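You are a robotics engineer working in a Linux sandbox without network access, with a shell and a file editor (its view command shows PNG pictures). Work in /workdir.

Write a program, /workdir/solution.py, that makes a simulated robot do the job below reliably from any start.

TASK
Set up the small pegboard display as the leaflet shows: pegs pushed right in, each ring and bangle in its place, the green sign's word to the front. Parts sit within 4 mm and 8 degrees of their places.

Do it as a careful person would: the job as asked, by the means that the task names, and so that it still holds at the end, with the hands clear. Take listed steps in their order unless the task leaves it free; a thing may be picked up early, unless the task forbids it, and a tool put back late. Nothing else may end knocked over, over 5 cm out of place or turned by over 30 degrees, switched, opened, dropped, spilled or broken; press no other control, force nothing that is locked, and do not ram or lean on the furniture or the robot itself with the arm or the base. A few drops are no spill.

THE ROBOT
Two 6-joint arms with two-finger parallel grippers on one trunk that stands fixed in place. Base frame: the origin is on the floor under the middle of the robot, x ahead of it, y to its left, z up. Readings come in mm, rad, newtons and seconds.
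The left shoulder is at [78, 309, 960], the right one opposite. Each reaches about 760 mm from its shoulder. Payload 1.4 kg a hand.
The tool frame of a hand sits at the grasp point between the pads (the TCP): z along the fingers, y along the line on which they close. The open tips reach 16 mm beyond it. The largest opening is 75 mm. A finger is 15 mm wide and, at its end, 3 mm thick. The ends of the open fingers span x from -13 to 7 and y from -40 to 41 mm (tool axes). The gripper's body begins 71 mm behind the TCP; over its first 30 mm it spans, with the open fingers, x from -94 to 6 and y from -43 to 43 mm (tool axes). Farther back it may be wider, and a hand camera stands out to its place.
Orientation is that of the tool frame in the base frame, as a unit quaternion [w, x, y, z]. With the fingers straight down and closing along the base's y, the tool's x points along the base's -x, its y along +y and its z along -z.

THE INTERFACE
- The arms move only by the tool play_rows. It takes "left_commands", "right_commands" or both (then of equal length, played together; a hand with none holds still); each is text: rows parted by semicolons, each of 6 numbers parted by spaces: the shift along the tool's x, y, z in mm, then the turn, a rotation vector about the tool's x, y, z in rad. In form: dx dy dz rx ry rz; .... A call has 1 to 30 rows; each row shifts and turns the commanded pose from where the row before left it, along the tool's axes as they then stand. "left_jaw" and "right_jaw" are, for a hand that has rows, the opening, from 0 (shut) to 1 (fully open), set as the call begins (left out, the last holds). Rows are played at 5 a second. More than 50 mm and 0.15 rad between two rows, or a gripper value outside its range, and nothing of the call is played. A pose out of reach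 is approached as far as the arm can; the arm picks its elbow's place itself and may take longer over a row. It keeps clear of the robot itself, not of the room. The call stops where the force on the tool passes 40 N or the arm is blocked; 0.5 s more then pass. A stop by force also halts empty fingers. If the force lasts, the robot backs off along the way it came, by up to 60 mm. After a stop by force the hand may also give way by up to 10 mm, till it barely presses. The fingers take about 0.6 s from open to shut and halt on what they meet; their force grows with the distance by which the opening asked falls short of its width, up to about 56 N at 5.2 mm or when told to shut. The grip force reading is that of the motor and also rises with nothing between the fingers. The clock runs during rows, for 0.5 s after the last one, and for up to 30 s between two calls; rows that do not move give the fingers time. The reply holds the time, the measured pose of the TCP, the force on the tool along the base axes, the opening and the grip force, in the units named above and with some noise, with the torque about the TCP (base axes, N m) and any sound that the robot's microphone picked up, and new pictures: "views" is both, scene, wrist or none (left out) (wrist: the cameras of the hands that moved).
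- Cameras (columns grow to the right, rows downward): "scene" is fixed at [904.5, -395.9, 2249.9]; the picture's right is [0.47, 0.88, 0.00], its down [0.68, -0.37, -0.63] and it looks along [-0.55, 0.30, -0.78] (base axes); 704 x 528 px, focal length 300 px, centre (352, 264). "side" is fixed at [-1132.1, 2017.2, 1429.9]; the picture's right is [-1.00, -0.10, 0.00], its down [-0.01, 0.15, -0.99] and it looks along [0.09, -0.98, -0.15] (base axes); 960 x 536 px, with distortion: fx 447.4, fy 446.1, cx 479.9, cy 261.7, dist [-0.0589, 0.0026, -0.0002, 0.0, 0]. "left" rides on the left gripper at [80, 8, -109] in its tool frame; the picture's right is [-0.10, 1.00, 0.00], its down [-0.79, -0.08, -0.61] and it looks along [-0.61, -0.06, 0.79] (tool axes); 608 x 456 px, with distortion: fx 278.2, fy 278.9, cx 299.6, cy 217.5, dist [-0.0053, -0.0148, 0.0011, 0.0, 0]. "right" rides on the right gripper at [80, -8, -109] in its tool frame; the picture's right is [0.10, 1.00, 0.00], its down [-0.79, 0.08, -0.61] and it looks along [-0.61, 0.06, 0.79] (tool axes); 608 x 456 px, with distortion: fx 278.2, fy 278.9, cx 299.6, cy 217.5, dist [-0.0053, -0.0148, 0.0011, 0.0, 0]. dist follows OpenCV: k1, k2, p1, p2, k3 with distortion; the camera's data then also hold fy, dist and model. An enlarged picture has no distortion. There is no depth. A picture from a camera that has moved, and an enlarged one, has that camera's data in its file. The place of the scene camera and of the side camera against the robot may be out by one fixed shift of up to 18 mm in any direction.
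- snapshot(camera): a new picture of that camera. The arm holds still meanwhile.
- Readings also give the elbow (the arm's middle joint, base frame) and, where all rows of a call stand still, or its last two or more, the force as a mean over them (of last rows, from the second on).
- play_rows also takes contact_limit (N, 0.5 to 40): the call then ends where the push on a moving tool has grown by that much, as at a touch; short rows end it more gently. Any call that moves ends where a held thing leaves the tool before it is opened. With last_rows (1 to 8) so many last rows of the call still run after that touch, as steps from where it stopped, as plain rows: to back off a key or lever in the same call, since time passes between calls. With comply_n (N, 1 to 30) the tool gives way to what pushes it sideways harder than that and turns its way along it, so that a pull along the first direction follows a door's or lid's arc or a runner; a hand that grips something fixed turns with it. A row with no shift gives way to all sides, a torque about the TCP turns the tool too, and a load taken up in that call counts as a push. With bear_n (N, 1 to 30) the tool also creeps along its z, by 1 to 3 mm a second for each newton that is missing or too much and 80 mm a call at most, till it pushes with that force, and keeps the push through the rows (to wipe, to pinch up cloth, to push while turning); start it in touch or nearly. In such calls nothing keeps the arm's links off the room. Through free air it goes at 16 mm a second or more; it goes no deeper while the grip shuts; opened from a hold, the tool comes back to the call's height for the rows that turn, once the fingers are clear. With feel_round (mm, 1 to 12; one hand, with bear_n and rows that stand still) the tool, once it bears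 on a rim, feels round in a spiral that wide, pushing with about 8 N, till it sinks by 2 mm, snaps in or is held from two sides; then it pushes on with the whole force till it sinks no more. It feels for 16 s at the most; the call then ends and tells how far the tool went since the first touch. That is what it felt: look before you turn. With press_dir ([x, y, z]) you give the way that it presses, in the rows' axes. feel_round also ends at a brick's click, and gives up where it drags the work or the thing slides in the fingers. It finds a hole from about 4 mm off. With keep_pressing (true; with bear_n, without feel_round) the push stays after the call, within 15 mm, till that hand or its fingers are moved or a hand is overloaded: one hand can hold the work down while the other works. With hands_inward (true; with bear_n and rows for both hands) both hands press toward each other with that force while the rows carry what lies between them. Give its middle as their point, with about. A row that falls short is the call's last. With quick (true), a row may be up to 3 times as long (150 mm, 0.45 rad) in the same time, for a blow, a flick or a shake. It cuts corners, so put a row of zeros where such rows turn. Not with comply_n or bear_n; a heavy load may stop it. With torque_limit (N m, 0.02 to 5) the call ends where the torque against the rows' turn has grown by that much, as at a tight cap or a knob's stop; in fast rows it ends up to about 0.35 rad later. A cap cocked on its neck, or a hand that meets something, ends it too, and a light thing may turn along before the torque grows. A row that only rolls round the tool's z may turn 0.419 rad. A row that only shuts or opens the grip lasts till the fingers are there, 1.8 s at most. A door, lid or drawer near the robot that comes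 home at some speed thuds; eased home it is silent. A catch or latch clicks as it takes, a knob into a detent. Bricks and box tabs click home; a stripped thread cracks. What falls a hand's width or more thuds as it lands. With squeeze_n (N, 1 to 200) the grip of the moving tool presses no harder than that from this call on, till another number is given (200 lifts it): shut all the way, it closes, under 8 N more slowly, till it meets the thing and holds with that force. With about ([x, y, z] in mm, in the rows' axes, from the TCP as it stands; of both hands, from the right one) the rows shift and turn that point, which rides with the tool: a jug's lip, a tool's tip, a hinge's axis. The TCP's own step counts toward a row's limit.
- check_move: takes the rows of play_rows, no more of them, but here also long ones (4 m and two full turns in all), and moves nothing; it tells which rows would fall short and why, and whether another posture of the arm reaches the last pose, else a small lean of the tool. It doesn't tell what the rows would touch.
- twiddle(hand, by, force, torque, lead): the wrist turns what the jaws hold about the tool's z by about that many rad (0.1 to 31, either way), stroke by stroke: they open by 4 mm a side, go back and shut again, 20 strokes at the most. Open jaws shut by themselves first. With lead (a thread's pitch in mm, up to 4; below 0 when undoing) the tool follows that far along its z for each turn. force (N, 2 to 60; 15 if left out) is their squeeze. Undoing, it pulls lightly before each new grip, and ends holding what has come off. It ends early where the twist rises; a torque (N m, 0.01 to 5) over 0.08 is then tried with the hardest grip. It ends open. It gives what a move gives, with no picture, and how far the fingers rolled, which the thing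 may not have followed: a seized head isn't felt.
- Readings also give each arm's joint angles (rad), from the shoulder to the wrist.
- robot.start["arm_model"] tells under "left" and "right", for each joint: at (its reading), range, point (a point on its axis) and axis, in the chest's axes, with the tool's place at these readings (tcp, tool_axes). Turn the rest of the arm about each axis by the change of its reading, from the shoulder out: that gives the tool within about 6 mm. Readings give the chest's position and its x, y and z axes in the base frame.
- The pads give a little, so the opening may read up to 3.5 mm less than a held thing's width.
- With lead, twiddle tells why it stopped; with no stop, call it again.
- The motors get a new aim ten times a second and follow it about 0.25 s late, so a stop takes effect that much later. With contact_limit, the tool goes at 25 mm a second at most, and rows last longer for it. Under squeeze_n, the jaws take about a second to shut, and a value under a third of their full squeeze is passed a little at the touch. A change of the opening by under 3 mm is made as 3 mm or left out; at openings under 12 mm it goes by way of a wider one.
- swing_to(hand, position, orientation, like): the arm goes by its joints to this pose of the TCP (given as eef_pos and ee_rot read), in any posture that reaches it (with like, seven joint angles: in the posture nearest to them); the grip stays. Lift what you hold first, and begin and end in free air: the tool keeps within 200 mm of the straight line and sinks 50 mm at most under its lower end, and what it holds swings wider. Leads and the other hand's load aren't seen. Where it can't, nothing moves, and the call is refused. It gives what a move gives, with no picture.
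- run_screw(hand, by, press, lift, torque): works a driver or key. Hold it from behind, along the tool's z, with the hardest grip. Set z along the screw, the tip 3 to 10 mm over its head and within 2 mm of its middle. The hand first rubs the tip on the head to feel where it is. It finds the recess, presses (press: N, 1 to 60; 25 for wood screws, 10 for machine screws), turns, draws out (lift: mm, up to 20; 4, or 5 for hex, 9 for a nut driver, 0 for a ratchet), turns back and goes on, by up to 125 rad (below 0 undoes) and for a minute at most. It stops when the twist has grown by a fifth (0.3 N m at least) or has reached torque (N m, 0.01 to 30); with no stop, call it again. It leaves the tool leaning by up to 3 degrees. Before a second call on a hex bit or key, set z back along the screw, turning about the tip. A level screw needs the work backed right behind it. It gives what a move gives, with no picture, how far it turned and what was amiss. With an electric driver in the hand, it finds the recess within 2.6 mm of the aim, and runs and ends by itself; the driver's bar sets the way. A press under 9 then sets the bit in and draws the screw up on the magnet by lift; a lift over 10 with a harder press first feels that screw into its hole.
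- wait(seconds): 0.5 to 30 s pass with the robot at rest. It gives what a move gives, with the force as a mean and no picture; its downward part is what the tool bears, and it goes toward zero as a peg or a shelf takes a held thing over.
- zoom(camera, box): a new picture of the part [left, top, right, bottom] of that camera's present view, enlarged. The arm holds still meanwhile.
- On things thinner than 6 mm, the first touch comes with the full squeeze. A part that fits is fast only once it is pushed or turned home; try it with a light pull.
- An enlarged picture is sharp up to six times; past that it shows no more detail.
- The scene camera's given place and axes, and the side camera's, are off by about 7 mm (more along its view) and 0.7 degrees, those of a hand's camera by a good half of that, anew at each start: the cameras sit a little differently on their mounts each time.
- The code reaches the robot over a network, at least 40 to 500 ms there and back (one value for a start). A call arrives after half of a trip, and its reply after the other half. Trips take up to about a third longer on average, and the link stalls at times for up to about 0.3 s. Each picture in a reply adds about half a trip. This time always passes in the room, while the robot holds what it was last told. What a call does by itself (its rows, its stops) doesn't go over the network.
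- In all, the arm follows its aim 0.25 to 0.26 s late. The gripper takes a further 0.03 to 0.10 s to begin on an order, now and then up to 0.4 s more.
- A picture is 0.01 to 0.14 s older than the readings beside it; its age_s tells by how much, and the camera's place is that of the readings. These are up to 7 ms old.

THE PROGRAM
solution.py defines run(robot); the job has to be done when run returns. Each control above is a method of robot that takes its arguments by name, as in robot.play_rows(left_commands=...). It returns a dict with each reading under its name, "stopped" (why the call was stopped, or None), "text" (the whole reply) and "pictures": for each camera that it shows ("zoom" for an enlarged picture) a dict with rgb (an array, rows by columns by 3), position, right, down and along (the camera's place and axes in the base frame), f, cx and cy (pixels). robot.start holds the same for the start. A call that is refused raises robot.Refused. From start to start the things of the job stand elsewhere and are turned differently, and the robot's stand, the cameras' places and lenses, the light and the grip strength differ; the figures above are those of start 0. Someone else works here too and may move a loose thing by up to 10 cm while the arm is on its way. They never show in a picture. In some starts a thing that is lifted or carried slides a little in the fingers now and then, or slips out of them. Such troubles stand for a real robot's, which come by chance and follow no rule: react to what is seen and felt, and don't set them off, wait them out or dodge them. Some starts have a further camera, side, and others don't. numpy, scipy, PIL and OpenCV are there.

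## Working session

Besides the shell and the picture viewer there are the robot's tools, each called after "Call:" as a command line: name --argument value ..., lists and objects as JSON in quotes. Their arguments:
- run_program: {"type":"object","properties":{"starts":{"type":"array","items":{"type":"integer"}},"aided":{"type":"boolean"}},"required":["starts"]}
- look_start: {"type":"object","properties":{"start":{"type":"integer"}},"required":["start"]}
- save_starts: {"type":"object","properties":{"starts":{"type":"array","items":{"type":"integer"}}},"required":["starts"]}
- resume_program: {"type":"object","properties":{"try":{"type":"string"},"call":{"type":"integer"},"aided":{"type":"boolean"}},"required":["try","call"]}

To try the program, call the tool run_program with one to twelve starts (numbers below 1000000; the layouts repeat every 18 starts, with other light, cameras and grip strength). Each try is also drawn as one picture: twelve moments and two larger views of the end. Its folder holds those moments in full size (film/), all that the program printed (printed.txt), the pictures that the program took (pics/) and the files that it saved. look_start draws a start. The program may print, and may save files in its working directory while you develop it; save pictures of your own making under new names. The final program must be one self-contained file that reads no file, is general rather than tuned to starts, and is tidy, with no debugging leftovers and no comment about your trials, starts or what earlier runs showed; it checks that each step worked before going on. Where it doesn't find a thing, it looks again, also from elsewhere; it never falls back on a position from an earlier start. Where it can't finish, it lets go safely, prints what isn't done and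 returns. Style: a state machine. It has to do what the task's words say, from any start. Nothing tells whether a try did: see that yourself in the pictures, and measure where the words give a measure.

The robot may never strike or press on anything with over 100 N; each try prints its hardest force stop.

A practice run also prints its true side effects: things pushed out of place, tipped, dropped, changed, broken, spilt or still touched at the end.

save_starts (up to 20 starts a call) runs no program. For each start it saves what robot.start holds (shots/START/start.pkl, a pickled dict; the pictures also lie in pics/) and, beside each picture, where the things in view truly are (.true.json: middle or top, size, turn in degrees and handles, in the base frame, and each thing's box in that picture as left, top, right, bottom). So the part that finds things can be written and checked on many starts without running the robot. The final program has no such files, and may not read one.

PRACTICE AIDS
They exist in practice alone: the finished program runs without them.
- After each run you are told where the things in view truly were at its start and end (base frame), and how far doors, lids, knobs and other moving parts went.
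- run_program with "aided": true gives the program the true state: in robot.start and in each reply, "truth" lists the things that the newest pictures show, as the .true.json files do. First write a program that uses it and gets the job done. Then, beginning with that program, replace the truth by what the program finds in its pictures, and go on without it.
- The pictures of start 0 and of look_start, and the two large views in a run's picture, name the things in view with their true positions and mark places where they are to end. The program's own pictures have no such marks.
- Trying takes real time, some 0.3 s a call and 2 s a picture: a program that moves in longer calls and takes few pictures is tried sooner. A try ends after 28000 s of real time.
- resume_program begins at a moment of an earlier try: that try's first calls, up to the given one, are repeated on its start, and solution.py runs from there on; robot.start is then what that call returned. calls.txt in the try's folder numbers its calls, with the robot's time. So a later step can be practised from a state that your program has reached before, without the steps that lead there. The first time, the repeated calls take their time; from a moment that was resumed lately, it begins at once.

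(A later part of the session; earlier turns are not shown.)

```bash
cd /workdir; sed -n 1,300p dev/plan.py
```

```text
from find import *
#BEGIN


# ---------------------------------------------------------------- the things on the bench

SEAT = shift(8.25, 0, 106.5)
PEG_HOLES = [(3, 0), (3, 2), (2, 4), (0, 0), (0, 2), (0, 4)]
BANGLE_HOLES = {"orange": (0, 0), "teal": (0, 2), "pink": (0, 4), "purple": (2, 4)}
LYING = turn("y", 90)
SHELF_PLACE = shift(-35.5, 45, -44)
RECESSES = [shift(0, y, 29.5) for y in (36, -36)]
RING_PLACE = shift(z=10.0)
SIGN_PLACE = shift(z=127.5)


def peg_place(hole):
    return pose(p=HOLES[hole]) @ shift(x=-30.5) @ LYING


def bangle_place(colour):
    return pose(p=HOLES[BANGLE_HOLES[colour]]) @ shift(-35.5, 0, -25) @ LYING


class Thing:
    """A part of the kit. It rides on its carrier, which is an arm or another thing, or lies on the bench."""

    def __init__(self, kind, T):
        self.kind, self.carrier, self.local = kind, None, T
        self.shape, self.colour = KINDS[kind][:2]
        self.family = "bangle" if self.shape is BANGLE else kind
        self.grip, self.seen = None, 0

    @property
    def pose(self):
        return self.local if self.carrier is None else self.carrier.pose @ self.local

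    @property
    def holder(self):
        return self.carrier if isinstance(self.carrier, Arm) else None

    def put(self, T, carrier=None):
        self.carrier, self.local = carrier, T if carrier is None else inv(carrier.pose) @ T

    def solids(self, T=None):
        T = self.pose if T is None else T
        slices = {"peg": [(0, 7.2, 39), (-35, 9, 4)], "cone": [(-14, 14, 10), (5, 11.6, 9), (19, 6.5, 5)]}
        if self.kind in slices:
            return [Can(T @ shift(z=z), (r, r, h)) for z, r, h in slices[self.kind]]
        return [(Can if isinstance(self.shape, Turned) else Box)(T, self.shape.half)]

    def balls(self, T=None):
        T = self.pose if T is None else T
        return Box(T, self.shape.half).balls(max(self.shape.half.min(), self.shape.half.max() / 7, 9.0))

    def likes(self):
        """Turns that leave the thing as it is."""
        if isinstance(self.shape, Turned):
            return np.array([turn("z", a) for a in range(0, 360, 15)])
        return np.array([FLAT, turn("z", 180)] if self.kind in ("board", "shelf") else [FLAT])


class Clutter:
    """Unknown things beside the mat: a flat-topped mound, steep-sided or sloping, over a mask of the bench."""
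    ORIGIN = np.array([100.0, -700.0])
    GRID = ground(100, 1100, -700, 700, 4.0, TABLE)

    def __init__(self, mask, height, slope):
        inside, outside = (cv2.distanceTransform(np.uint8(m), cv2.DIST_L2, 5) * 4 for m in (mask, ~mask))
        self.away, self.top, self.slope = np.minimum(outside, 1e3) - inside, TABLE + height, np.radians(slope)
        self.low, self.high = np.array([0, -2e3, 0]), np.array([2e3, 2e3, self.top])

    def distance(self, points):
        cell = np.clip(((points[..., :2] - self.ORIGIN) / 4).round().astype(int), 0, np.array(self.away.shape) - 1)
        side = self.away[cell[..., 0], cell[..., 1]] * np.sin(self.slope) + (points[..., 2] - TABLE) * np.cos(self.slope)
        return np.maximum(side, points[..., 2] - self.top)


class Bench:
    """What is known of the work place."""

    def __init__(self, things, views):
        self.things = things
        self.foot, self.board, self.shelf, self.sign = (self.all(k)[0] for k in ("foot", "board", "shelf", "sign"))
        B = self.board.pose
        self.rack = Box(moved(turn("z", yaw_of(B)), [*apply(B, [0, 0, -100])[:2], TABLE + 20]), (44, 63, 21))
        self.cradle = self.cradle_under([peg.pose for peg in self.all("peg")])
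        mat = votes(matted, Clutter.GRID, views, self.screens()) > 0.3
        for solid in self.solids(clutter=False):
            mat |= solid.distance(Clutter.GRID + 8 * UP) < (22 if solid.half.max() > 60 else 12)
        rest = cv2.morphologyEx(np.uint8(~mat), cv2.MORPH_OPEN, np.ones((4, 4), np.uint8)) > 0
        behind = Clutter.GRID[..., 0] > self.foot.pose[0, 3] + 70
        self.clutter = [Clutter(rest, 28, 90), Clutter(rest & behind, 230, 65)]

    @staticmethod
    def cradle_under(pegs):
        axis = unit(np.median([T[:3, 2] for T in pegs], 0) * [1, 1, 0])
        frame = turn("z", np.degrees(np.arctan2(axis[1], axis[0])))
        places = apply(inv(frame), [T[:3, 3] for T in pegs])
        middle = [np.median(places[:, 0]) - 4, (places[:, 1].min() + places[:, 1].max()) / 2, TABLE + 8]
        return Box(frame @ pose(p=middle), (22, max(np.ptp(places[:, 1]) / 2 + 24, 115), 8))

    def all(self, family):
        return [t for t in self.things if t.family == family]

    def riders(self, thing):
        """The thing with all that rides on it."""
        return [thing] + [r for t in self.things if t.carrier is thing for r in self.riders(t)]

    def solids(self, *without, clutter=True):
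        """All obstacles but for some things, their riders and what the hands hold."""
        skip = [r for t in list(without) + [t for t in self.things if t.holder] for r in self.riders(t)]
        found = [s for t in self.things if t not in skip for s in t.solids()]
        return found + [self.rack, self.cradle] + (self.clutter if clutter else [])

    def screens(self, *without, size=60):
        """The robot's platform and the boxes of the things from some size on, which may hide something from a camera."""
        halves = {"cone": (6.5, 6.5, 22), "peg": (10.5, 10.5, 40)}
        return TRUNK[:1] + [Box(t.pose, halves.get(t.kind, t.shape.half - 1))
                            for t in self.things if t not in without and t.shape.half.max() > size]


# ---------------------------------------------------------------- ways to hold the things

FINGER = np.array([(6, -71), (6, 16), (-7, 16), (-21, -10), (-40, -34), (-63, -52)], float)


def section(pitch, depth):
    """Of a leaning finger: the height over the TCP and the extent of its cut at a depth above its lowest point."""
    x, _, z = apply(hand(0, pitch), np.insert(FINGER, 1, 0, axis=1)).T
    low = int(np.argmin(z))
    back = np.interp(z[low] + depth, z[low::-1], x[low::-1])
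    front = np.interp(z[low] + depth, z[low:], x[low:])
    return z[low] + depth, max(back, x[low] - 16), front


class Grip:
    """A pose of the tool in a thing's frame, the opening to come with, the width to expect, and a cost."""

    def __init__(self, T, opening, width, cost=0.0, picks=True, places=True, squeeze=200):
        self.pose, self.opening, self.width, self.cost = T, opening, width, cost
        self.picks, self.places, self.squeeze = picks, places, squeeze


def pinch(point, heading, pitch, depth):
    """The tool pose whose pads are centred on a point and reach by the depth below it."""
    height, back, front = section(pitch, depth)
    return pose(p=point) @ turn("z", heading) @ shift(-(back + front) / 2, 0, -height) @ hand(0, pitch)


def slot_depth(pitch):
    """How deep a leaning finger goes into the foot's slot before it comes near the walls."""
    return max(d for d in np.arange(3, 10, 0.25) if np.ptp(section(pitch, d)[1:]) < 15.2)


GRIPS = {
    "foot": [Grip(pinch((8.25, y, 17), h, p, slot_depth(p)), 34, 19.3, 0.6 + abs(p - 30) / 60)
             for y in (-140.3, 140.3) for h in (0, 180) for p in (0, 15, 30, 45, 52)]
    + [Grip(pinch((x, y, 11), h, p, 9), width + 12, width, abs(y) / 200 + abs(p - 30) / 60)
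       for x, width in ((-31.8, 61.4), (40.1, 44.8)) for y in (0, -50, 50, -95, 95) for h in (-90, 90) for p in (15, 30, 45)],
    "board": [Grip(shift(0, y, 103.5) @ hand(-90, p), 50, 18, (y / 35) ** 2 + abs(p - 45) / 40)
              for y, p in [(y, p) for y in (0, 12, 24, 36) for p in (30, 40, 48, 55)] + [(24, 62), (36, 62), (46, 69)]],
    "sign": [Grip(pinch((0, y * np.sign(h), 10), h, p, 12), 48, 31.5, abs(y) / 60 + abs(p - 35) / 50)
             for y in (0, -22, -44) for h in (-90, 90) for p in (0, 20, 35, 45, 52)],
    "shelf": [Grip(pinch((0, y, 1), -90, p, 6.5), 64, 50, abs(y) / 100 + abs(p - 20) / 60, places=False)
              for y in (0, -45, 45) for p in (-15, 0, 20, 40)]
    + [Grip(shift(-8, 0, 0) @ hand(h, 90, r) @ shift(z=-8), 34, 17, abs(h) / 50, picks=False)
       for h in (0, -15, 15, -30, 30, -45, 45) for r in (-90, 90)]
    + [Grip(shift(-4, 63, 0) @ hand(h, 90, r) @ shift(z=-10), 34, 17, 1.0, picks=False)
       for h in (-75, -55, -35) for r in (-90, 90)],
    "peg": [Grip(inv(LYING) @ pinch((31.5, 0, 0), 0, p, 7), 22, 9.8, abs(p) / 25, places=False)
            for p in (-20, -10, 0, 10, 20, 30, 40)]
    + [Grip(shift(z=-34.5) @ turn("y", a) @ shift(z=-8), 30, 18, abs(a + 22) / 50, picks=False) for a in (-10, -21, -32, -43, -54)],
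    "cone": [Grip(pinch((0, 0, -14.5), 0, p, 4.5), 40, 28, abs(abs(p) - 36) / 100) for p in (-42, -39, -36, -30, -20, 15, 30, 44)]
    + [Grip(pinch((0, 0, z + 3), 0, p, 3), 34, 21 - 0.54 * z, 1.5 + z / 8, places=False, squeeze=20)
       for z, p in ((-6, 44), (-6, 50), (0, 40), (0, 47), (0, 54), (6, 44), (6, 51), (6, 58), (10, 61))],
    "ring": [Grip(pinch((0, 0, 0), 0, p, 3.2), 36, 22.7, abs(p - 25) / 40) for p in (-12, 0, 15, 25, 35, 45)],
    "bangle": [Grip(pinch((0, y, 0), 0, p, 5), 22, 6, abs(p - 15) / 50) for y in (-34, 34) for p in (-15, 0, 15, 30, 42)],
}
ABOVE = [(0, 0, 24), (0, 0, 58)]
BACK = [(30, 0, 0), (48, 0, 22)]


class Station:
    """Where a thing lies or is to go: its poses, and the shifts by which it leaves them, the nearest first.

    The empty hand leaves by the hovers: each goes back along the fingers, toward the robot, and up.
    A thing that is put in aslant also passes through a tilt."""

    def __init__(self, poses, way, hovers=ABOVE, costs=0.0, tilt=None):
        self.poses, self.way, self.hovers = np.reshape(poses, (-1, 4, 4)), np.array(way, float), hovers
        self.costs, self.tilts = costs + np.zeros(len(self.poses)), [] if tilt is None else [tilt]

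    def stops(self, tool):
        """All poses through which a tool passes, its pose at the station first."""
        return np.array([tool, *self.backed(tool)] + [T @ tool for T in [pose(p=d) for d in self.way] + self.tilts])

    def backed(self, tool):
        """Tool poses drawn back from the thing."""
        poses = np.array([tool] * len(self.hovers))
        for T, (back, near, up) in zip(poses, self.hovers):
            T[..., :3, 3] += [-near, 0, up] - back * T[..., :3, 2]
        return poses


def lying(thing, T=None):
    """The station from which a thing is picked up."""
    T = thing.pose if T is None else T
    if thing.kind == "peg":
        return Station(moved(turn("z", np.degrees(np.arctan2(T[1, 2], T[0, 2]))) @ LYING, T[:3, 3]), [20 * UP, 55 * UP])
    if thing.kind == "board":
        return Station(T @ thing.likes(), [42 * UP, 52 * UP], [(0, 0, 34), (0, 10, 50)])
    return Station(T @ thing.likes(), [20 * UP, 60 * UP])


def destination(thing, T, board):
    """The station of a thing's place T in a display whose board has the given pose."""
    front, up = -board[:3, 0], board[:3, 2]
    if thing.kind == "board":
        tilt = T @ shift(z=-82) @ turn("x", -3) @ turn("y", -10) @ shift(z=117) @ inv(T)
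        return Station(T, [38 * up, 50 * up + 25 * front], [(0, 0, 32), (10, 20, 42)], tilt=tilt)
    if thing.kind == "sign":
        tilt = T @ shift(z=-6) @ turn("y", -10) @ shift(z=22) @ inv(T)
        return Station(T, [18 * up, 26 * up + 20 * front], [(0, 0, 20), (10, 6, 30)], tilt=tilt)
    poses, costs = T @ thing.likes(), 0.0
    if thing.kind == "ring":
        return Station(poses, [26 * UP, 45 * UP], [(0, 0, 24), (0, 0, 45)])
    if thing.family == "bangle":
        poses = np.vstack([poses, poses @ turn("x", 180)])
    if thing.kind == "shelf":
        # A level hand is hard to come by, so the shelf may come down with its front edge a little higher.
        tilts, edge = np.array([0, 3, 6]), pose(board[:3, :3], T[:3, 3] - 25 * front)
        poses, costs = np.vstack([edge @ turn("y", a) @ inv(edge) @ poses for a in tilts]), np.repeat(tilts / 10, 2)
    way = {"peg": [(22, 0), (36, 14)], "shelf": [(0, 14), (14, 45)], "cone": [(0, 9), (32, 11)],
           "bangle": [(0, 9), (52, 10)]}[thing.family]
    return Station(poses, [a * front + b * up for a, b in way], BACK, costs)


def source(bench, thing):
    """The station from which a thing is taken, and the grips for that."""
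    if thing.carrier is None:
        return lying(thing), [g for g in GRIPS[thing.family] if g.picks and (g.places or len(bench.riders(thing)) == 1)]
    return destination(thing, thing.pose, bench.board.pose), [g for g in GRIPS[thing.family] if g.places]


def stretch(q):
    """Cost of a nearly straight elbow, with which small moves turn out badly."""
    return 3 * np.maximum(1.0 - q[..., 2], 0)


def rate(arm, grips, station, solids):
    """Cost of each grip (rows) at each pose of a station (columns); infinite where it cannot be used."""
    tools = station.poses[None] @ np.array([g.pose for g in grips])[:, None]
    costs = np.full(tools.shape[:2], np.inf)
    index = np.argwhere(arm.room(arm.solve(tools)) > 0.03)
    if not len(index):
        return costs
    tools = tools[tuple(index.T)]
    q = arm.solve(station.stops(tools))
    room = arm.room(q).min(0)
    good = (room > 0.02) & (np.abs(q - q[0]).max((0, 2)) < 0.75)
    for opening in {g.opening for g in grips}:
        chosen = good & (np.array([g.opening for g in grips])[index[:, 0]] == opening)
        if chosen.any():
            free = arm.clearance(q[:, chosen], solids, opening, np.zeros((0, 4)))
            tight = 2.5 / np.maximum(free[0] + 1.5, 0.1) + 4 / np.maximum(free[1:].min(0) + 1.5, 0.1)
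            cost = 0.08 / room[chosen] + tight + 0.15 * np.abs(q[0, chosen, 5]) + stretch(q[0, chosen])
            costs[tuple(index[chosen].T)] = np.where(free.min(0) > 0.5, cost, np.inf)
    return costs + station.costs + np.array([g.cost for g in grips])[:, None]


# ---------------------------------------------------------------- from hand to hand

def ball_gap(a, r, b, s):
    """Least distance between two sets of spheres (..., n, 3)."""
    square = (a ** 2).sum(-1)[..., None] + (b ** 2).sum(-1)[..., None, :] - 2 * a @ np.swapaxes(b, -1, -2)
    return (np.sqrt(np.maximum(square, 0)) - r[:, None] - s).min((-1, -2))


def hands_gap(gap, other_gap, other):
    """Least distance between two hands with these openings; other is the second one's pose in the first one's frame."""
    a, b = hand_balls(gap), hand_balls(other_gap)
    return ball_gap(a[:, :3], a[:, 3], apply(other, b[:, :3]), b[:, 3])


def easy_postures(arm):
    """Joint angles with much room that have the tool over the middle of the bench."""
    q = np.random.default_rng(0).uniform(LOW + 0.25, HIGH - 0.25, (600000, 6)) * [0.6, 1, 1, 1, 1, 1]
    p = forward(arm.base, q)[:, :3, 3]
    return q[np.all((p > [250, -170, 860]) & (p < [480, 170, 1080]), 1) & (arm.room(q) > 0.2)]


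def meeting(giver, first, second, thing, solids):
    """The best way for the other hand to take a thing by the second grip: cost, the giver's posture, the grip's pose."""
    taker, best = giver.other, (np.inf, None, None)
    mine, theirs = hand_balls(first.opening), hand_balls(second.opening)
    postures = giver.postures
    tools = forward(giver.base, postures)
    for like in thing.likes()[::2 if thing.kind == "peg" else 1]:
        rel = inv(first.pose) @ like @ second.pose
```

```bash
cd /workdir; sed -n 300,560p dev/plan.py
```

```text
        rel = inv(first.pose) @ like @ second.pose
        moments = [(first.width, second.opening, rel @ shift(z=-d)) for d in (0, 12, 25, 55)]
        moments += [(first.opening, second.width, shift(z=d) @ rel) for d in (0, 12, 25, 55)]
        apart = min(hands_gap(*moment) for moment in moments)
        if apart < 2.5:
            continue
        stops = np.array([tools @ rel, tools @ rel @ shift(z=-55)])
        q = taker.solve(stops)
        room = np.minimum(taker.room(q).min(0), giver.room(giver.solve(tools @ shift(z=-55))))
        cost = 0.15 / np.maximum(room, 1e-3) + 8 / apart + (tools[:, 2, 3] - 860) / 300 + np.abs(tools[:, 0, 3] - 380) / 300
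        order = np.argsort(cost)[:150]
        order = order[(room[order] > 0.1) & (cost[order] < best[0])]
        if not len(order):
            continue
        load = thing.balls(inv(first.pose))
        free = np.minimum(giver.clearance(postures[order], solids, first.opening, load),
                          taker.clearance(q[:, order], solids, second.opening, load[:0]).min(0))
        a, r = arm_balls(giver.base, postures[order], mine)
        b, s = arm_balls(taker.base, q[0, order], theirs)
        free = np.minimum(free, np.minimum(ball_gap(a[:, :10], r[:10], b, s), ball_gap(a, r, b[:, :10], s[:10])) - 15)
        if np.any(free > 22):
            k = order[np.argmax(free > 22)]
            best = (cost[k], postures[k], like @ second.pose)
    return best


# ---------------------------------------------------------------- planning a transfer

class Transfer:
    """Ways to bring a thing to a station: directly, from hand to hand, or by setting it down in between.

    The solids are those of the moment; later are those that will be there when it goes on from a rest."""

    def __init__(self, bench, arms, thing, goal, later=None):
        self.bench, self.arms, self.thing, self.goal = bench, arms, thing, goal
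        self.solids = bench.solids(thing)
        self.later = self.solids if later is None else later
        self.known = {}

    def placing(self, arm, grips):
        return np.where([[g.places] for g in grips], rate(arm, grips, self.goal, self.later), np.inf)

    def handing(self, arm, grip):
        """The best handover to a grip that places the thing: cost, the giver's posture, the taker's grip."""
        seconds = [g for g in GRIPS[self.thing.family] if not g.picks]
        if arm not in self.known:
            self.known[arm] = self.placing(arm.other, seconds).min(1) if seconds else []
        costs, best = self.known[arm], (np.inf, None, None)
        for k in np.argsort(costs):
            if costs[k] + 1.5 < best[0]:
                cost, posture, T = meeting(arm, grip, seconds[k], self.thing, self.later)
                if cost + costs[k] < best[0]:
                    best = (cost + costs[k], posture, Grip(T, seconds[k].opening, seconds[k].width))
        return best

    def onward(self, arm, grips, spent):
        """Cost of finishing from each grip without setting the thing down; hopeless ones are left out."""
        costs = self.placing(arm, grips).min(1)
        for k in np.argsort(spent):
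            if np.isinf(costs[k]) and spent[k] + 3 < np.min(spent + costs):
                costs[k] = self.handing(arm, grips[k])[0] + 1
        return costs

    def rests(self, keep_out=None):
        """A station of free places to set the thing down, each with the cost of going on from there."""
        thing, bench = self.thing, self.bench
        spots = free_spots(thing, self.solids + self.later + (keep_out or []), bench.foot.pose)
        if not spots:
            raise Trouble("there is no free place for the %s" % thing.kind)
        stations = [lying(thing, T) for T in spots]
        station = Station([s.poses for s in stations], stations[0].way, stations[0].hovers)
        grips, costs = [g for g in GRIPS[thing.family] if g.picks], np.full(len(spots), np.inf)
        for arm in self.arms:
            picks = rate(arm, grips, station, self.later).reshape(len(grips), len(spots), -1).min(2)
            costs = np.minimum(costs, (picks + np.minimum(self.onward(arm, grips, picks.min(1)), 12)[:, None]).min(0))
        station.costs += np.repeat(costs, len(stations[0].poses))
        return station

    def pick(self, rests=None):
        """The best first grip: cost, arm, grip and the number of the thing's pose; toward rests if they are given."""
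        (start, grips), best = source(self.bench, self.thing), (np.inf, None, None, None)
        for arm in self.arms:
            picks = rate(arm, grips, start, self.solids)
            spent = picks.min(1)
            if np.isinf(spent.min()):
                continue
            costs = spent + (self.onward(arm, grips, spent) if rests is None else rate(arm, grips, rests, self.solids).min(1))
            k = int(np.argmin(costs))
            if costs[k] < best[0]:
                best = (costs[k], arm, grips[k], int(picks[k].argmin()))
        return best


def free_spots(thing, solids, foot):
    """Poses on the free mat, spread over the part of the bench that the arms reach."""
    way, height = KINDS[thing.kind][3][0]
    height = 9.0 if thing.kind == "peg" else height
    yaws = {"sign": (90, 65, 115, 0, 180), "shelf": (90, 45, 135, 0), "peg": (0,)}.get(thing.kind, (0,))
    grid = ground(230, 720, -460, 480, 14.0, TABLE + height).reshape(-1, 3)
    spots = []
    for yaw in yaws:
        balls = thing.balls(turn("z", yaw) @ way)
        free = least_distance(grid[:, None] + balls[:, :3], balls[:, 3], solids)
        ahead = Box(foot @ shift(x=-160), (110, 130, 100)).distance(grid) < 0
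        cost = np.where(free > 9, 40 / np.maximum(free, 1) + ahead + np.linalg.norm(grid - thing.pose[:3, 3], axis=1) / 500, np.inf)
        for _ in range(40 // len(yaws)):
            k = int(np.argmin(cost))
            if np.isinf(cost[k]):
                break
            spots.append(moved(turn("z", yaw) @ way, grid[k]))
            cost[np.linalg.norm(grid - grid[k], axis=1) < 40] = np.inf
    return spots


# ---------------------------------------------------------------- where the foot has to stand

RIM = np.array([(x, y, 0) for x in np.linspace(-62.5, 62.5, 9) for y in np.linspace(-150, 150, 21)
                if abs(x) > 62 or abs(y) > 149])


def spot_of(T):
    return np.array([T[0, 3], T[1, 3], yaw_of(T)])


def standing(spots):
    """Poses of the foot at spots (x, y, yaw in degrees)."""
    x, y, a = np.moveaxis(np.asarray(spots, float), -1, 0)
    c, s, o = np.cos(np.radians(a)), np.sin(np.radians(a)), 0 * a
    return np.stack([c, -s, o, x, s, c, o, y, o, o, o + 1, o + TABLE + 17, o, o, o, o + 1], -1).reshape(a.shape + (4, 4))


def sweep(a, b):
    """Spots on the straight way from a to b, both included."""
    return np.linspace(a, b, int(max(np.linalg.norm((b - a)[:2]) / 8, abs(b[2] - a[2]) / 3)) + 2)


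def display(bench, F):
    """The things in the leaflet's order, each with its place when the foot stands at F."""
    B = F @ SEAT
    return ([(bench.board, B)] + [(peg, B @ peg_place(hole)) for peg, hole in zip(bench.all("peg"), PEG_HOLES)]
            + [(bench.shelf, B @ SHELF_PLACE)]
            + [(cone, B @ SHELF_PLACE @ T) for cone, T in zip(bench.all("cone"), RECESSES)]
            + [(t, B @ bangle_place(t.kind)) for t in bench.all("bangle")] + [(bench.sign, B @ SIGN_PLACE)])


def board_grips(bench, arm):
    """The grips by which the board can be lifted from its rack."""
    costs = rate(arm, GRIPS["board"], lying(bench.board), []).min(1)
    return [g for g, cost in zip(GRIPS["board"], costs) if np.isfinite(cost)]


def awkwardness(bench, arms, F):
    """The highest cost of mounting any of the parts when the foot stands at F."""
    solids, worst = bench.foot.solids(F) + [bench.rack, bench.cradle] + bench.clutter, 0.0
    for thing, T in display(bench, F):
        grips = board_grips(bench, arms[0]) if thing is bench.board else [g for g in GRIPS[thing.family] if g.places]
        station = destination(thing, T, F @ SEAT)
        worst = max(worst, min(rate(arm, grips, station, solids).min() for arm in arms))
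        solids += thing.solids(T)
        if np.isinf(worst):
            break
    return worst


def reach_costs(bench, arms, spots):
    """For many spots of the foot: how near sign, board, cone and shelf are to the limits of the arms' reach."""
    total = np.zeros(len(spots))
    for thing, T, grips, users in ((bench.sign, SEAT @ SIGN_PLACE, GRIPS["sign"], arms[:1]),
                                   (bench.board, SEAT, board_grips(bench, arms[0]), arms[:1]),
                                   (bench.all("cone")[0], SEAT @ SHELF_PLACE @ RECESSES[1], GRIPS["cone"][:2], arms[:1]),
                                   (bench.shelf, SEAT @ SHELF_PLACE, [g for g in GRIPS["shelf"] if g.places], arms)):
        station, left = destination(thing, T, SEAT), np.isfinite(total)
        tools = station.poses[None] @ np.array([g.pose for g in grips])[:, None]
        stops = standing(spots[left])[:, None, None, None] @ station.stops(tools)[[0, 1, -2, -1]]
        costs = []
        for arm in users:
            q = arm.solve(stops)
            room = slack(q - arm.offset).min(1) - 0.04
            cost = 0.12 / np.abs(room) + stretch(q[:, 0]) + station.costs + np.array([[g.cost] for g in grips])
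            costs.append(np.where(room > 0, cost, np.inf).min((1, 2), initial=np.inf))
        total[left] += np.min(costs, 0)
    return total


def in_the_way(bench, gaps, margin, moved_off):
    """Cost of clearing each of many ways of the foot; gaps tells their distances from a list of solids."""
    fixed = gaps([bench.rack, bench.cradle] + bench.clutter[:1] + bench.board.solids())
    cost = np.where(fixed > margin - 4, 6 / np.maximum(fixed, 1), np.inf)
    blockers = {}
    for thing in bench.things:
        if thing.kind not in ("foot", "board") and thing not in moved_off:
            gap = gaps(thing.solids())
            blockers[thing] = gap < margin
            cost += np.where(gap < margin, {"sign": 2.5, "shelf": 2.0, "peg": 4.0}.get(thing.kind, 1.2), 0.3 * (gap < 20))
    return cost, blockers


def slide_gaps(start, goals):
    """Gives the least distances of straight slides from the start to each goal from some solids."""
    spots = start + (goals - start)[:, None] * np.linspace(0.15, 1, 7)[:, None]
    T = standing(spots)
    points = (RIM @ np.swapaxes(T[..., :3, :3], -1, -2) + T[..., None, :3, 3] - 11 * UP).reshape(len(goals), -1, 3)
    return lambda solids: least_distance(points, np.zeros(points.shape[1]), solids)


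def foot_plan(bench, arms):
    """Spots through which to slide the foot, and the things that have to be moved off first."""
    here = spot_of(bench.foot.pose)
    corners, blocking = [here], []
    if abs(here[2]) > 75:
        centres = np.array([(x, y, here[2]) for x in np.arange(500, 650, 6.0) for y in here[1] + np.arange(-150, 151, 10.0)])
        middles, slides = standing(centres)[:, None, :3, 3] - 11 * UP, slide_gaps(here, centres)
        cost, blockers = in_the_way(bench, lambda solids: np.minimum(slides(solids), np.min(
            [s.distance(middles)[:, 0] for s in solids], 0) - np.hypot(62.5, 150)), 12, [])
        cost += np.linalg.norm(centres[:, :2] - here[:2], axis=1) / 150 + np.abs(centres[:, 0] - 560) / 60
        k = int(np.argmin(cost))
        if np.isinf(cost[k]):
            raise Trouble("there is no room to turn the foot round")
        blocking = [t for t in blockers if blockers[t][k]]
        corners += [centres[k], np.r_[centres[k, :2], 20.0]]
    start = corners[-1]
    goals = np.array([(x, y, a) for x in np.arange(460, 650, 8.0) for y in start[1] + np.arange(-120, 121, 15.0)
                      for a in np.arange(-4, 37, 4.0)])
    cost = reach_costs(bench, arms, goals) + np.linalg.norm((goals - start) / [150, 150, 60], axis=1)
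    goals, cost = goals[np.isfinite(cost)], cost[np.isfinite(cost)]
    extra, blockers = in_the_way(bench, slide_gaps(start, goals), 10, blocking)
    best = (np.inf, None)
    for k in np.argsort(cost + extra)[:40]:
        if cost[k] + extra[k] + 1.4 < best[0]:
            best = min(best, (cost[k] + extra[k] + awkwardness(bench, arms, standing(goals[k])), k), key=lambda b: b[0])
    if best[1] is None:
        raise Trouble("there is no place for the foot at which the arms reach all of the display")
    return corners + [goals[best[1]]], blocking + [t for t in blockers if blockers[t][best[1]]]


def stroke(bench, arms, way):
    """The arm and grip that slide the foot farthest along a way of spots, and how many of the spots that takes."""
    solids, grips, feet = bench.solids(bench.foot), GRIPS["foot"], standing(way)
    best = (np.inf, None, None, 0)
    for arm in arms:
        starts = rate(arm, grips, Station(feet[0], [0 * UP]), solids)[:, 0]
        for grip, cost in zip(grips, starts):
            if np.isinf(cost):
                continue
            tools = feet @ grip.pose
            q = arm.solve(np.array([tools, shift(z=26) @ tools]))
            room = arm.room(q).min(0)
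            good = (room > 0.04) & (arm.clearance(q, solids, grip.opening).min(0) > 4)
            good[1:] &= np.abs(np.diff(q[0], axis=0)).max(1) < 0.25
            n = int(np.argmin(np.r_[good, False]))
            if n > 1:
                cost += 0.08 / room[:n].min() + (2 + 5 * (1 - n / len(way))) * (n < len(way))
                best = min(best, (cost, arm, grip, n), key=lambda b: b[0])
    return best[1:]
```

```bash
cd /workdir; cat dev/job.py
```

```text
from act import *
from contextlib import suppress
from enum import Enum, auto
#BEGIN


# ---------------------------------------------------------------- the job

SURVEY = {
    "right": [[-0.34, -0.23, 2.52, 0.54, 0.75, 1.67], [0.59, 0.58, 1.29, 0.74, 1.14, 1.46],
              [1.01, 0.34, 1.33, 1.12, 1.49, 0.37], [0.29, 0.54, 1.17, 1.2, 1.81, -0.19],
              [0.88, 0.69, 0.84, 1.11, 1.96, -1.36], [0.56, 0.32, 1.38, 1.26, 2.06, -1.69],
              [1.35, -0.16, 2.02, 1.26, 2.31, -1.6], [1.34, -0.8, 2.34, 0.92, 2.13, -1.59],
              [1.1, 0.21, 2.22, 0.79, 2.3, -1.15], [1.24, 0.33, 2.3, -0.3, 2.42, -1.72],
              [0.72, 0.09, 2.54, -0.3, 2.03, -1.58], [0.4, -0.3, 2.2, 0.6, 1.57, 0.0]],
    "left": [[0.39, -0.24, 2.05, 0.85, 2.32, -1.57], [0.22, 0.09, 1.68, 1.29, 2.26, -1.71],
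             [-0.62, 0.72, 0.9, 0.99, 1.86, -1.77], [-0.85, 0.55, 1.0, 1.27, 1.69, 0.12],
             [-0.16, 0.28, 1.16, 1.33, 1.53, 0.3], [-1.4, 0.34, 1.31, 1.33, 1.03, 1.41],
             [-0.87, 0.57, 1.12, 0.8, 1.27, 1.72], [-1.3, 0.21, 1.67, 1.27, 0.93, 1.53],
             [-1.12, 0.48, 2.11, -0.05, 0.72, 1.59], [-1.4, 0.1, 2.35, -0.2, 1.0, 1.3],
             [-1.32, -0.5, 2.25, 1.13, 0.77, 1.6], [-0.7, -0.5, 2.0, 0.9, 1.57, 0.0]]}
# Until the bench has been seen, the arms keep out of where low things, the board and the leaflet may stand.
UNSEEN = [Box(shift(665, 0, 750), (535, 1000, 50)), Box(shift(515, 325, 845), (315, 175, 145)),
          Box(shift(885, 0, 840), (315, 1000, 140))]
PATIENCE = 8


def parked(arm):
    return np.array([0.6 * arm.sign, -0.6, 1.9, 1.2, np.pi / 2, 0])


class Goal:
    """Where a thing is to go: its final pose on another thing, or a pose at which it rests on the bench."""

    def __init__(self, thing, host, local):
        self.thing, self.host, self.local, self.final = thing, host, local, host is not None
        self.placed, self.done, self.troubles, self.picks = False, False, 0, 0

    @property
    def place(self):
        return self.local if self.host is None else self.host.pose @ self.local

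    def station(self, board):
        return destination(self.thing, self.place, board) if self.final else lying(self.thing, self.place)

    def misfit(self):
        """Distance (mm) and angle (degrees) of the thing from its place."""
        off = inv(self.place) @ self.thing.pose
        if isinstance(self.thing.shape, Turned):
            angle = np.degrees(np.arccos(min(abs(off[2, 2]) if self.thing.shape.bore else off[2, 2], 1)))
        else:
            angle = min(np.degrees(np.linalg.norm(log((off @ like)[:3, :3]))) for like in self.thing.likes())
        return np.linalg.norm(off[:3, 3]), angle


def leaflet(bench):
    """The steps of the leaflet in their order."""
    board, cones, rings = bench.board, bench.all("cone"), bench.all("ring")
    rings = min(rings, rings[::-1], key=lambda r: sum(np.sum((a.pose - b.pose)[:3, 3] ** 2) for a, b in zip(r, cones)))
    return ([Goal(board, bench.foot, SEAT)]
            + [Goal(peg, board, peg_place(hole)) for peg, hole in zip(bench.all("peg"), PEG_HOLES)]
            + [Goal(bench.shelf, board, SHELF_PLACE)]
            + [goal for ring, cone, recess in zip(rings, cones, RECESSES)
               for goal in (Goal(ring, cone, RING_PLACE), Goal(cone, bench.shelf, recess))]
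            + [Goal(bangle, board, bangle_place(bangle.kind)) for bangle in bench.all("bangle")]
            + [Goal(bench.sign, board, SIGN_PLACE)])


class State(Enum):
    SURVEY = auto()
    PREPARE = auto()
    SLIDE = auto()
    CHOOSE = auto()
    PICK = auto()
    CARRY = auto()
    HAND_OVER = auto()
    PLACE = auto()
    CHECK = auto()
    RECOVER = auto()
    SEARCH = auto()
    INSPECT = auto()
    FINISH = auto()


class Job:
    """The state machine. Each state is the method of its name and returns the next state."""

    def __init__(self, robot):
        self.arms = left, right = [Arm(robot, "left"), Arm(robot, "right")]
        left.other, right.other = right, left
        self.bench, self.steps = None, []
        self.step = self.goal = self.like = self.meeting = self.viewer = self.trouble = self.missing = None
        self.course, self.aside, self.prepared, self.slides = None, None, False, 0
        self.exits = {left: [], right: []}

    def run(self, state=State.SURVEY):
        while state is not None:
            state = self.enter(state)

    def enter(self, state):
        try:
            return getattr(self, state.name.lower())()
        except Trouble as trouble:
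            print("%s: %s" % (state.name.lower(), trouble))
            self.trouble = trouble
            return None if state is State.FINISH else State.RECOVER

    # ------------------------------------------------------------ helpers of the states

    def withdraw(self, arm):
        """Backs out of a tight place by the way that was noted on coming in."""
        exits, self.exits[arm] = self.exits[arm], []
        for T in exits:
            move(arm, T)

    def park(self, arm):
        self.withdraw(arm)
        if np.abs(arm.q - parked(arm)).max() > 0.15:
            arm.go(parked(arm), self.bench.solids())

    def travel(self, arm, goal):
        """Takes an arm, with what it holds, by a free way to a pose or posture."""
        held = next((t for t in self.bench.things if t.holder is arm), None)
        self.withdraw(arm)
        if not any(t.holder is arm.other for t in self.bench.things):
            self.park(arm.other)
        upright = held.local[:3, 2] if held and held.kind in ("cone", "board") else None
        arm.go(goal, self.bench.solids(), 20.0 if held is self.bench.board else 35.0, upright=upright)

    def planned_board(self):
        """The pose that the board has or will have in the foot."""
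        if self.bench.board.carrier is self.bench.foot:
            return self.bench.board.pose
        return (self.bench.foot.pose if self.course is None else standing(self.course[-1])) @ SEAT

    def later(self, thing):
        """The solids that will be there when a thing's turn comes."""
        bench, F = self.bench, self.planned_board() @ inv(SEAT)
        order = [bench.foot] + [step.thing for step in self.steps]
        mounted = [(t, T) for t, T in [(bench.foot, F)] + display(bench, F) if order.index(t) < order.index(thing)]
        return [s for t, T in mounted for s in t.solids(T)] + bench.solids(thing, *(t for t, _ in mounted))

    def transfer(self):
        thing = self.step.thing
        if self.aside is None:
            return Transfer(self.bench, self.arms, thing, self.step.station(self.planned_board()))
        B = self.planned_board()
        T = next((T for t, T in display(self.bench, B @ inv(SEAT)) if t is thing), self.step.place)
        return Transfer(self.bench, self.arms, thing, destination(thing, T, B), self.later(thing))

    def approach(self, arm, thing, grip, station, like):
        """Brings the open hand round a thing, looking at it on the way; tells whether it had stayed in its place."""
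        self.withdraw(arm)
        arm.escape(self.bench.solids())
        arm.grip(grip.opening, rows=2)
        for hover in (1, 0):
            before, stops = thing.pose, station().backed(station().poses[like] @ grip.pose)
            if hover:
                self.travel(arm, stops[hover])
            else:
                move(arm, stops[hover])
            self.exits[arm] = list(stops[1:])
            if not sight(self.bench, thing, [picture(arm, around(thing, 40 if hover else 15))]):
                raise Lost(thing)
            if np.linalg.norm(thing.pose[:3, 3] - before[:3, 3]) > 7:
                return False
        tool = station().poses[like] @ grip.pose
        self.exits[arm] = list(station().backed(tool))
        back = unit(self.exits[arm][0][:3, 3] - tool[:3, 3])
        if thing.kind == "foot":
            close_in(arm, moved(tool, 8 * back), 2 * back)
            move(arm, tool, 4.0, learn=0)
        else:
            close_in(arm, tool, 3 * back)
        return True

    def inspect_hand(self, thing):
        """Measures how a thing sits in the hand. The board is too near the hand's camera for that."""
        view = picture(thing.holder, around(thing, 10))
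        if not holds(thing.holder, thing.grip):
            raise Lost(thing)
        if thing is not self.bench.board and not sight(self.bench, thing, [view]):
            sight(self.bench, thing, [view], 14.0)
        bear(self.bench, thing)

    def view_from(self, point, direction, distance, screens):
        """Brings the camera of an empty hand to see a point from about a direction; returns that arm."""
        free = [arm for arm in self.arms if not any(t.holder is arm for t in self.bench.things)]
        for arm in sorted(free, key=lambda a: np.linalg.norm(a.base[:3, 3] - point - distance * unit(direction))):
            q = vantage(arm, point, direction, distance, self.bench.solids(), screens)
            if q is not None:
                self.travel(arm, q)
                return arm
        raise Trouble("no camera gets the view that is needed")

    def watchers(self, arm, goal):
        """The hands whose cameras show a thing at its place; the other hand is brought there if it is needed."""
        if not goal.final or goal.thing.kind not in ("board", "sign"):
            return [arm]
        point = apply(goal.place, (0, 0, -60) if goal.thing.kind == "board" else (0, 0, -30))
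        direction = goal.place[:3, :3] @ (-1, 0.4 * arm.other.sign, 0.5 if goal.thing.kind == "board" else 0.1)
        q = vantage(arm.other, point, direction, 290.0, self.bench.solids(), [])
        if q is None:
            raise Trouble("the other hand cannot see the %s" % goal.thing.kind)
        arm.other.go(q, self.bench.solids())
        return [arm.other] + [arm] * (goal.thing.kind == "sign")

    def observe(self, viewer, goal):
        """Measures a thing near its place and the thing that it goes on, both in one picture; tells whether it shows."""
        thing, host, bench = goal.thing, goal.host, self.bench
        points = np.vstack([around(thing, 8), apply(goal.place, CORNERS * (thing.shape.half + 8))])
        if host is bench.board:
            points = np.vstack([points, apply(host.pose, CORNERS * [9, 55, 55] + goal.local[:3, 3] * [0, 1, 1])])
        if host is bench.shelf:
            points = np.vstack([points, around(host, 4)])
        view = picture(viewer, points)
        if thing.holder and not holds(thing.holder, thing.grip):
            raise Lost(thing)
        if host is bench.shelf:
            sight(bench, bench.board, [view])
        if host is not None and sight(bench, host, [view]) is False:
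            raise Lost(host)
        shows = sight(bench, thing, [view]) or sight(bench, thing, [view], 14.0)
        if thing.holder:
            if shows is False:
                raise Lost(thing)
            bear(bench, thing)
        return shows

    # ------------------------------------------------------------ the states

    def survey(self):
        left, right = self.arms
        left.follow([left.q - [0, 0.3, 0, 0, 0, 0]])
        left.go(parked(left), UNSEEN)
        views = []
        for arm in (right, left):
            for q in SURVEY[arm.name]:
                arm.go(q, UNSEEN)
                views.append(picture(arm))
            arm.go(parked(arm), UNSEEN)
        calibrate(views)
        balance(views)
        self.bench = Bench([Thing(kind, T) for kind, T in inventory(views)], views)
        self.steps = leaflet(self.bench)
        for arm in self.arms:
            arm.postures = easy_postures(arm)
        return State.PREPARE

    def prepare(self):
        """Gets the foot to where the arms reach all of the display, and fetches what the display would shut in."""
        bench = self.bench
        self.step, self.aside = self.steps[0], None
        awkward, corners, blocking = awkwardness(bench, self.arms, bench.foot.pose), [], []
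        if awkward > 2.1 + 0.3 * self.slides:
            corners, blocking = foot_plan(bench, self.arms)
        if corners and awkward > awkwardness(bench, self.arms, standing(corners[-1])) + 0.4:
            self.course = np.vstack([corners[0]] + [sweep(a, b)[1:] for a, b in zip(corners, corners[1:])])
            if not blocking:
                return State.SLIDE
            thing, keep_out = blocking[0], [Box(F, FOOT.half + 10) for F in standing(self.course[::-2])]
        else:
            self.course, keep_out = None, []
            thing = next((s.thing for s in self.steps if s.thing.kind != "board" and self.shut_in(s.thing)), None)
            if thing is None:
                self.prepared = True
                return State.CHOOSE
        self.step, self.aside = next(s for s in self.steps if s.thing is thing), keep_out
        return State.PICK

    def shut_in(self, thing):
        """Whether the hands will not get at a thing once the parts before it are mounted."""
        solids, uses = self.later(thing), [source(self.bench, thing)]
        if thing.kind == "cone":
            uses = [(uses[0][0], [g for g in GRIPS["cone"] if g.places]),
                    (Station(thing.pose @ RING_PLACE @ thing.likes(), [45 * UP]), GRIPS["ring"])]
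        return any(min(rate(arm, grips, station, solids).min() for arm in self.arms) > 3.5 for station, grips in uses)

    def slide(self):
        bench, foot = self.bench, self.bench.foot
        self.slides += 1
        arm, grip, n = stroke(bench, self.arms, self.course)
        if arm is None:
            raise Trouble("no hand can slide the foot")
        if self.approach(arm, foot, grip, lambda: Station(foot.pose, [0 * UP]), 0):
            arm.grip(0)
            if holds(arm, grip):
                drag(arm, foot, grip, self.course[:n])
            unload(arm)
            arm.grip(grip.opening)
            self.exits[arm] = [moved(arm.pose, d) for d in ABOVE]
            self.withdraw(arm)
            if not sight(bench, foot, [picture(arm)], 14.0):
                raise Lost(foot)
        return State.PREPARE

    def choose(self):
        if not self.prepared:
            return State.PREPARE
        self.step, self.aside = next((s for s in self.steps if not s.done), None), None
        return State.INSPECT if self.step is None else State.CHECK if self.step.placed else State.PICK

    def pick(self):
        bench, thing, plan = self.bench, self.step.thing, self.transfer()
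        self.step.picks += 1
        if self.step.picks > 2 * PATIENCE:
            return State.FINISH
        cost, arm, grip, like = plan.pick() if self.aside is None else (np.inf, None, None, None)
        if arm is None:
            cost, arm, grip, like = plan.pick(plan.rests(self.aside))
        if arm is None:
            raise Trouble("no hand can take the %s" % thing.kind)
        if not self.approach(arm, thing, grip, lambda: source(bench, thing)[0], like):
            return State.PICK
        station = source(bench, thing)[0]
        arm.grip(0, grip.squeeze)
        if not holds(arm, grip):
            arm.grip(grip.opening)
            raise Lost(thing)
        attach(bench, thing, station.poses[like], arm, grip)
        self.exits[arm] = [moved(arm.pose, d) for d in station.way]
        self.withdraw(arm)
        return State.CARRY

    def carry(self):
        """Measures how the thing sits in the hand and decides how it gets on from there."""
        thing, plan = self.step.thing, self.transfer()
        arm = thing.holder
        self.inspect_hand(thing)
        grip = Grip(inv(thing.local), thing.grip.opening, thing.grip.width, places=thing.grip.places)
        if self.aside is None:
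            costs = plan.placing(arm, [grip])[0]
            if np.isfinite(costs.min()):
                self.goal, self.like = self.step, int(costs.argmin())
                return State.PLACE
            cost, *self.meeting = plan.handing(arm, grip)
            if np.isfinite(cost):
                return State.HAND_OVER
        rests = plan.rests(self.aside)
        costs = rate(arm, [grip], rests, plan.solids)[0]
        if np.isinf(costs.min()):
            raise Trouble("the %s cannot be set down" % thing.kind)
        self.goal, self.like = Goal(thing, None, rests.poses[costs.argmin()]), 0
        return State.PLACE

    def hand_over(self):
        bench, thing, (posture, grip) = self.bench, self.step.thing, self.meeting
        giver, taker = thing.holder, thing.holder.other
        self.travel(giver, posture)
        self.inspect_hand(thing)
        tool = thing.pose @ grip.pose
        taker.grip(grip.opening, rows=2)
        self.travel(taker, tool @ shift(z=-55))
        self.exits[taker] = [tool @ shift(z=-55)]
        if not sight(bench, thing, [picture(taker, around(thing, 10))]):
            raise Lost(thing)
        tool = thing.pose @ grip.pose
        close_in(taker, tool, -3 * tool[:3, 2], 1.0)
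        taker.grip(0)
        if not holds(taker, grip):
            taker.grip(grip.opening)
            raise Trouble("the other hand misses the %s" % thing.kind)
        opening, self.exits[taker] = thing.grip.opening, []
        attach(bench, thing, thing.pose, taker, grip)
        unload(giver)
        giver.grip(opening)
        self.exits[giver] = [giver.pose @ shift(z=-55)]
        self.park(giver)
        return State.CARRY

    def place(self):
        bench, goal, thing = self.bench, self.goal, self.goal.thing
        arm = thing.holder

        def station():
            return goal.station(self.planned_board())

        def stops():
            return [moved(station().poses[self.like] @ inv(thing.local), d) for d in station().way]

        self.travel(arm, stops()[1])
        viewers = self.watchers(arm, goal)
        self.observe(viewers[0], goal)
        self.exits[arm] = stops()[1:]
        move(arm, stops()[0])
        for _ in range(3):
            for viewer in viewers:
                self.observe(viewer, goal)
            if np.linalg.norm(thing.pose[:3, 3] - (stops()[0] @ thing.local)[:3, 3]) < 4.0:
                break
            arm.settle(stops()[0], thing.local[:3, 3], 1.5, 30.0)
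        self.exits[arm] = stops()
        place = station().poses[self.like]
        if goal.final and thing is bench.board:
            seat_board(arm, thing, place)
        elif goal.final and thing is bench.sign:
            seat_sign(arm, thing, place)
        elif goal.final and thing.kind == "peg":
            seat_peg(bench, arm, thing, lambda: station().poses[self.like])
        elif goal.final and thing.kind == "ring":
            lower(arm, thing, place, 20.0, 8.0)
        else:
            lower(arm, thing, place, 6.0 if goal.final and thing is bench.shelf else 4.0)
        unload(arm)
        arm.rest()
        thing.put(goal.place if goal.final else thing.pose, goal.host)
        goal.placed = True
        self.exits[arm] = list(station().backed(arm.pose))
        arm.grip(thing.grip.opening)
        if goal.final and thing.kind == "peg":
            press_peg(bench, arm, thing, thing.pose)
        self.withdraw(arm)
        if not goal.final:
            if self.observe(arm, goal) is False:
                raise Lost(thing)
            return State.CHOOSE
        self.viewer = viewers[0]
        return State.CHECK

    def check(self):
        """Measures whether a thing that has been let go sits in its place."""
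        step, viewer, self.viewer = self.step, self.viewer, None
        if viewer is None or not self.observe(viewer, step):
            direction = self.planned_board()[:3, :3] @ (-1, 0.5 * (-1) ** step.troubles, 0.6)
            viewer = self.view_from(step.place[:3, 3], direction, 220.0, self.bench.screens(step.thing, step.host))
            if not self.observe(viewer, step):
                raise Lost(step.thing)
        distance, angle = step.misfit()
        step.done = step.placed = distance < 3.0 and angle < 6.0
        if not step.done:
            raise Trouble("the %s is off by %.1f mm and %.0f degrees" % (step.thing.kind, distance, angle))
        return State.CHOOSE

    def recover(self):
        """Backs out, and goes on from where the thing now is."""
        self.step.troubles += 1
        if self.step.troubles > PATIENCE:
            return State.FINISH
        thing = self.step.thing
        arm = thing.holder
        if arm:
            arm.forces.pop("press", None)
            arm.rest(2)
            if not holds(arm, thing.grip):
                unload(arm)
                thing.put(thing.pose)
                self.trouble = Lost(thing)
        for arm in self.arms:
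            self.withdraw(arm)
        if isinstance(self.trouble, Lost) and not self.trouble.thing.holder:
            self.missing = self.trouble.thing
            return State.SEARCH
        return State.CARRY if thing.holder else State.CHOOSE

    def search(self):
        bench = self.bench
        thing = bench.foot if self.missing.carrier is bench.foot else self.missing
        middle = np.r_[thing.pose[:2, 3], TABLE + 20]
        area = tuple(middle[[0, 0, 1, 1]] + np.array([-1, 1, -1, 1]) * (130 + thing.shape.half.max()))
        free = [arm for arm in self.arms if not any(t.holder is arm for t in bench.things)]
        arm, views = min(free, key=lambda a: np.linalg.norm(a.base[:3, 3] - middle)), []
        rise = 0.4 if thing is bench.board else 1
        for direction in ((-0.3, 0, 1), (-0.6, -0.7, rise), (-0.6, 0.7, rise), (0, -1, rise)):
            q = vantage(arm, middle, direction, 260.0, bench.solids(), bench.screens(thing))
            if q is not None:
                self.travel(arm, q)
                views.append(picture(arm))
                if len(views) > 1 and relocate(bench, thing, views, area):
                    for step in self.steps:
                        step.placed &= step.thing is not thing
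                        step.done &= step.thing is not thing and (step.host is not thing or thing is bench.foot)
                    self.prepared &= thing is not bench.foot or bench.board.carrier is not None
                    return State.CARRY if self.step.thing.holder else State.CHOOSE
        raise Lost(thing)

    def inspect(self):
        return State.FINISH

    def finish(self):
        """Sets down whatever is still held, takes the hands away and tells what is left undone."""
        for thing in [t for t in (self.bench.things if self.bench else []) if t.holder]:
            arm = thing.holder
            with suppress(Trouble):
                self.put_down(thing)
            arm.grip(thing.grip.opening)
        for arm in self.arms if self.bench else []:
            with suppress(Trouble):
                self.park(arm)
        for step in self.steps:
            if not step.done:
                print("not done: the %s is not in its place" % step.thing.kind)

    def put_down(self, thing):
        arm, solids = thing.holder, self.bench.solids()
        spots = [T @ like for T in free_spots(thing, solids, self.bench.foot.pose) for like in thing.likes()]
        if spots:
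            costs = rate(arm, [Grip(inv(thing.local), thing.grip.opening, 0)], Station(spots, [30 * UP]), solids)[0]
            if np.isfinite(costs.min()):
                self.travel(arm, moved(spots[costs.argmin()] @ inv(thing.local), 30 * UP))
                lower(arm, thing, spots[costs.argmin()], 4.0)
        thing.put(thing.pose)
        unload(arm)


def run(robot):
    Job(robot).run()
```

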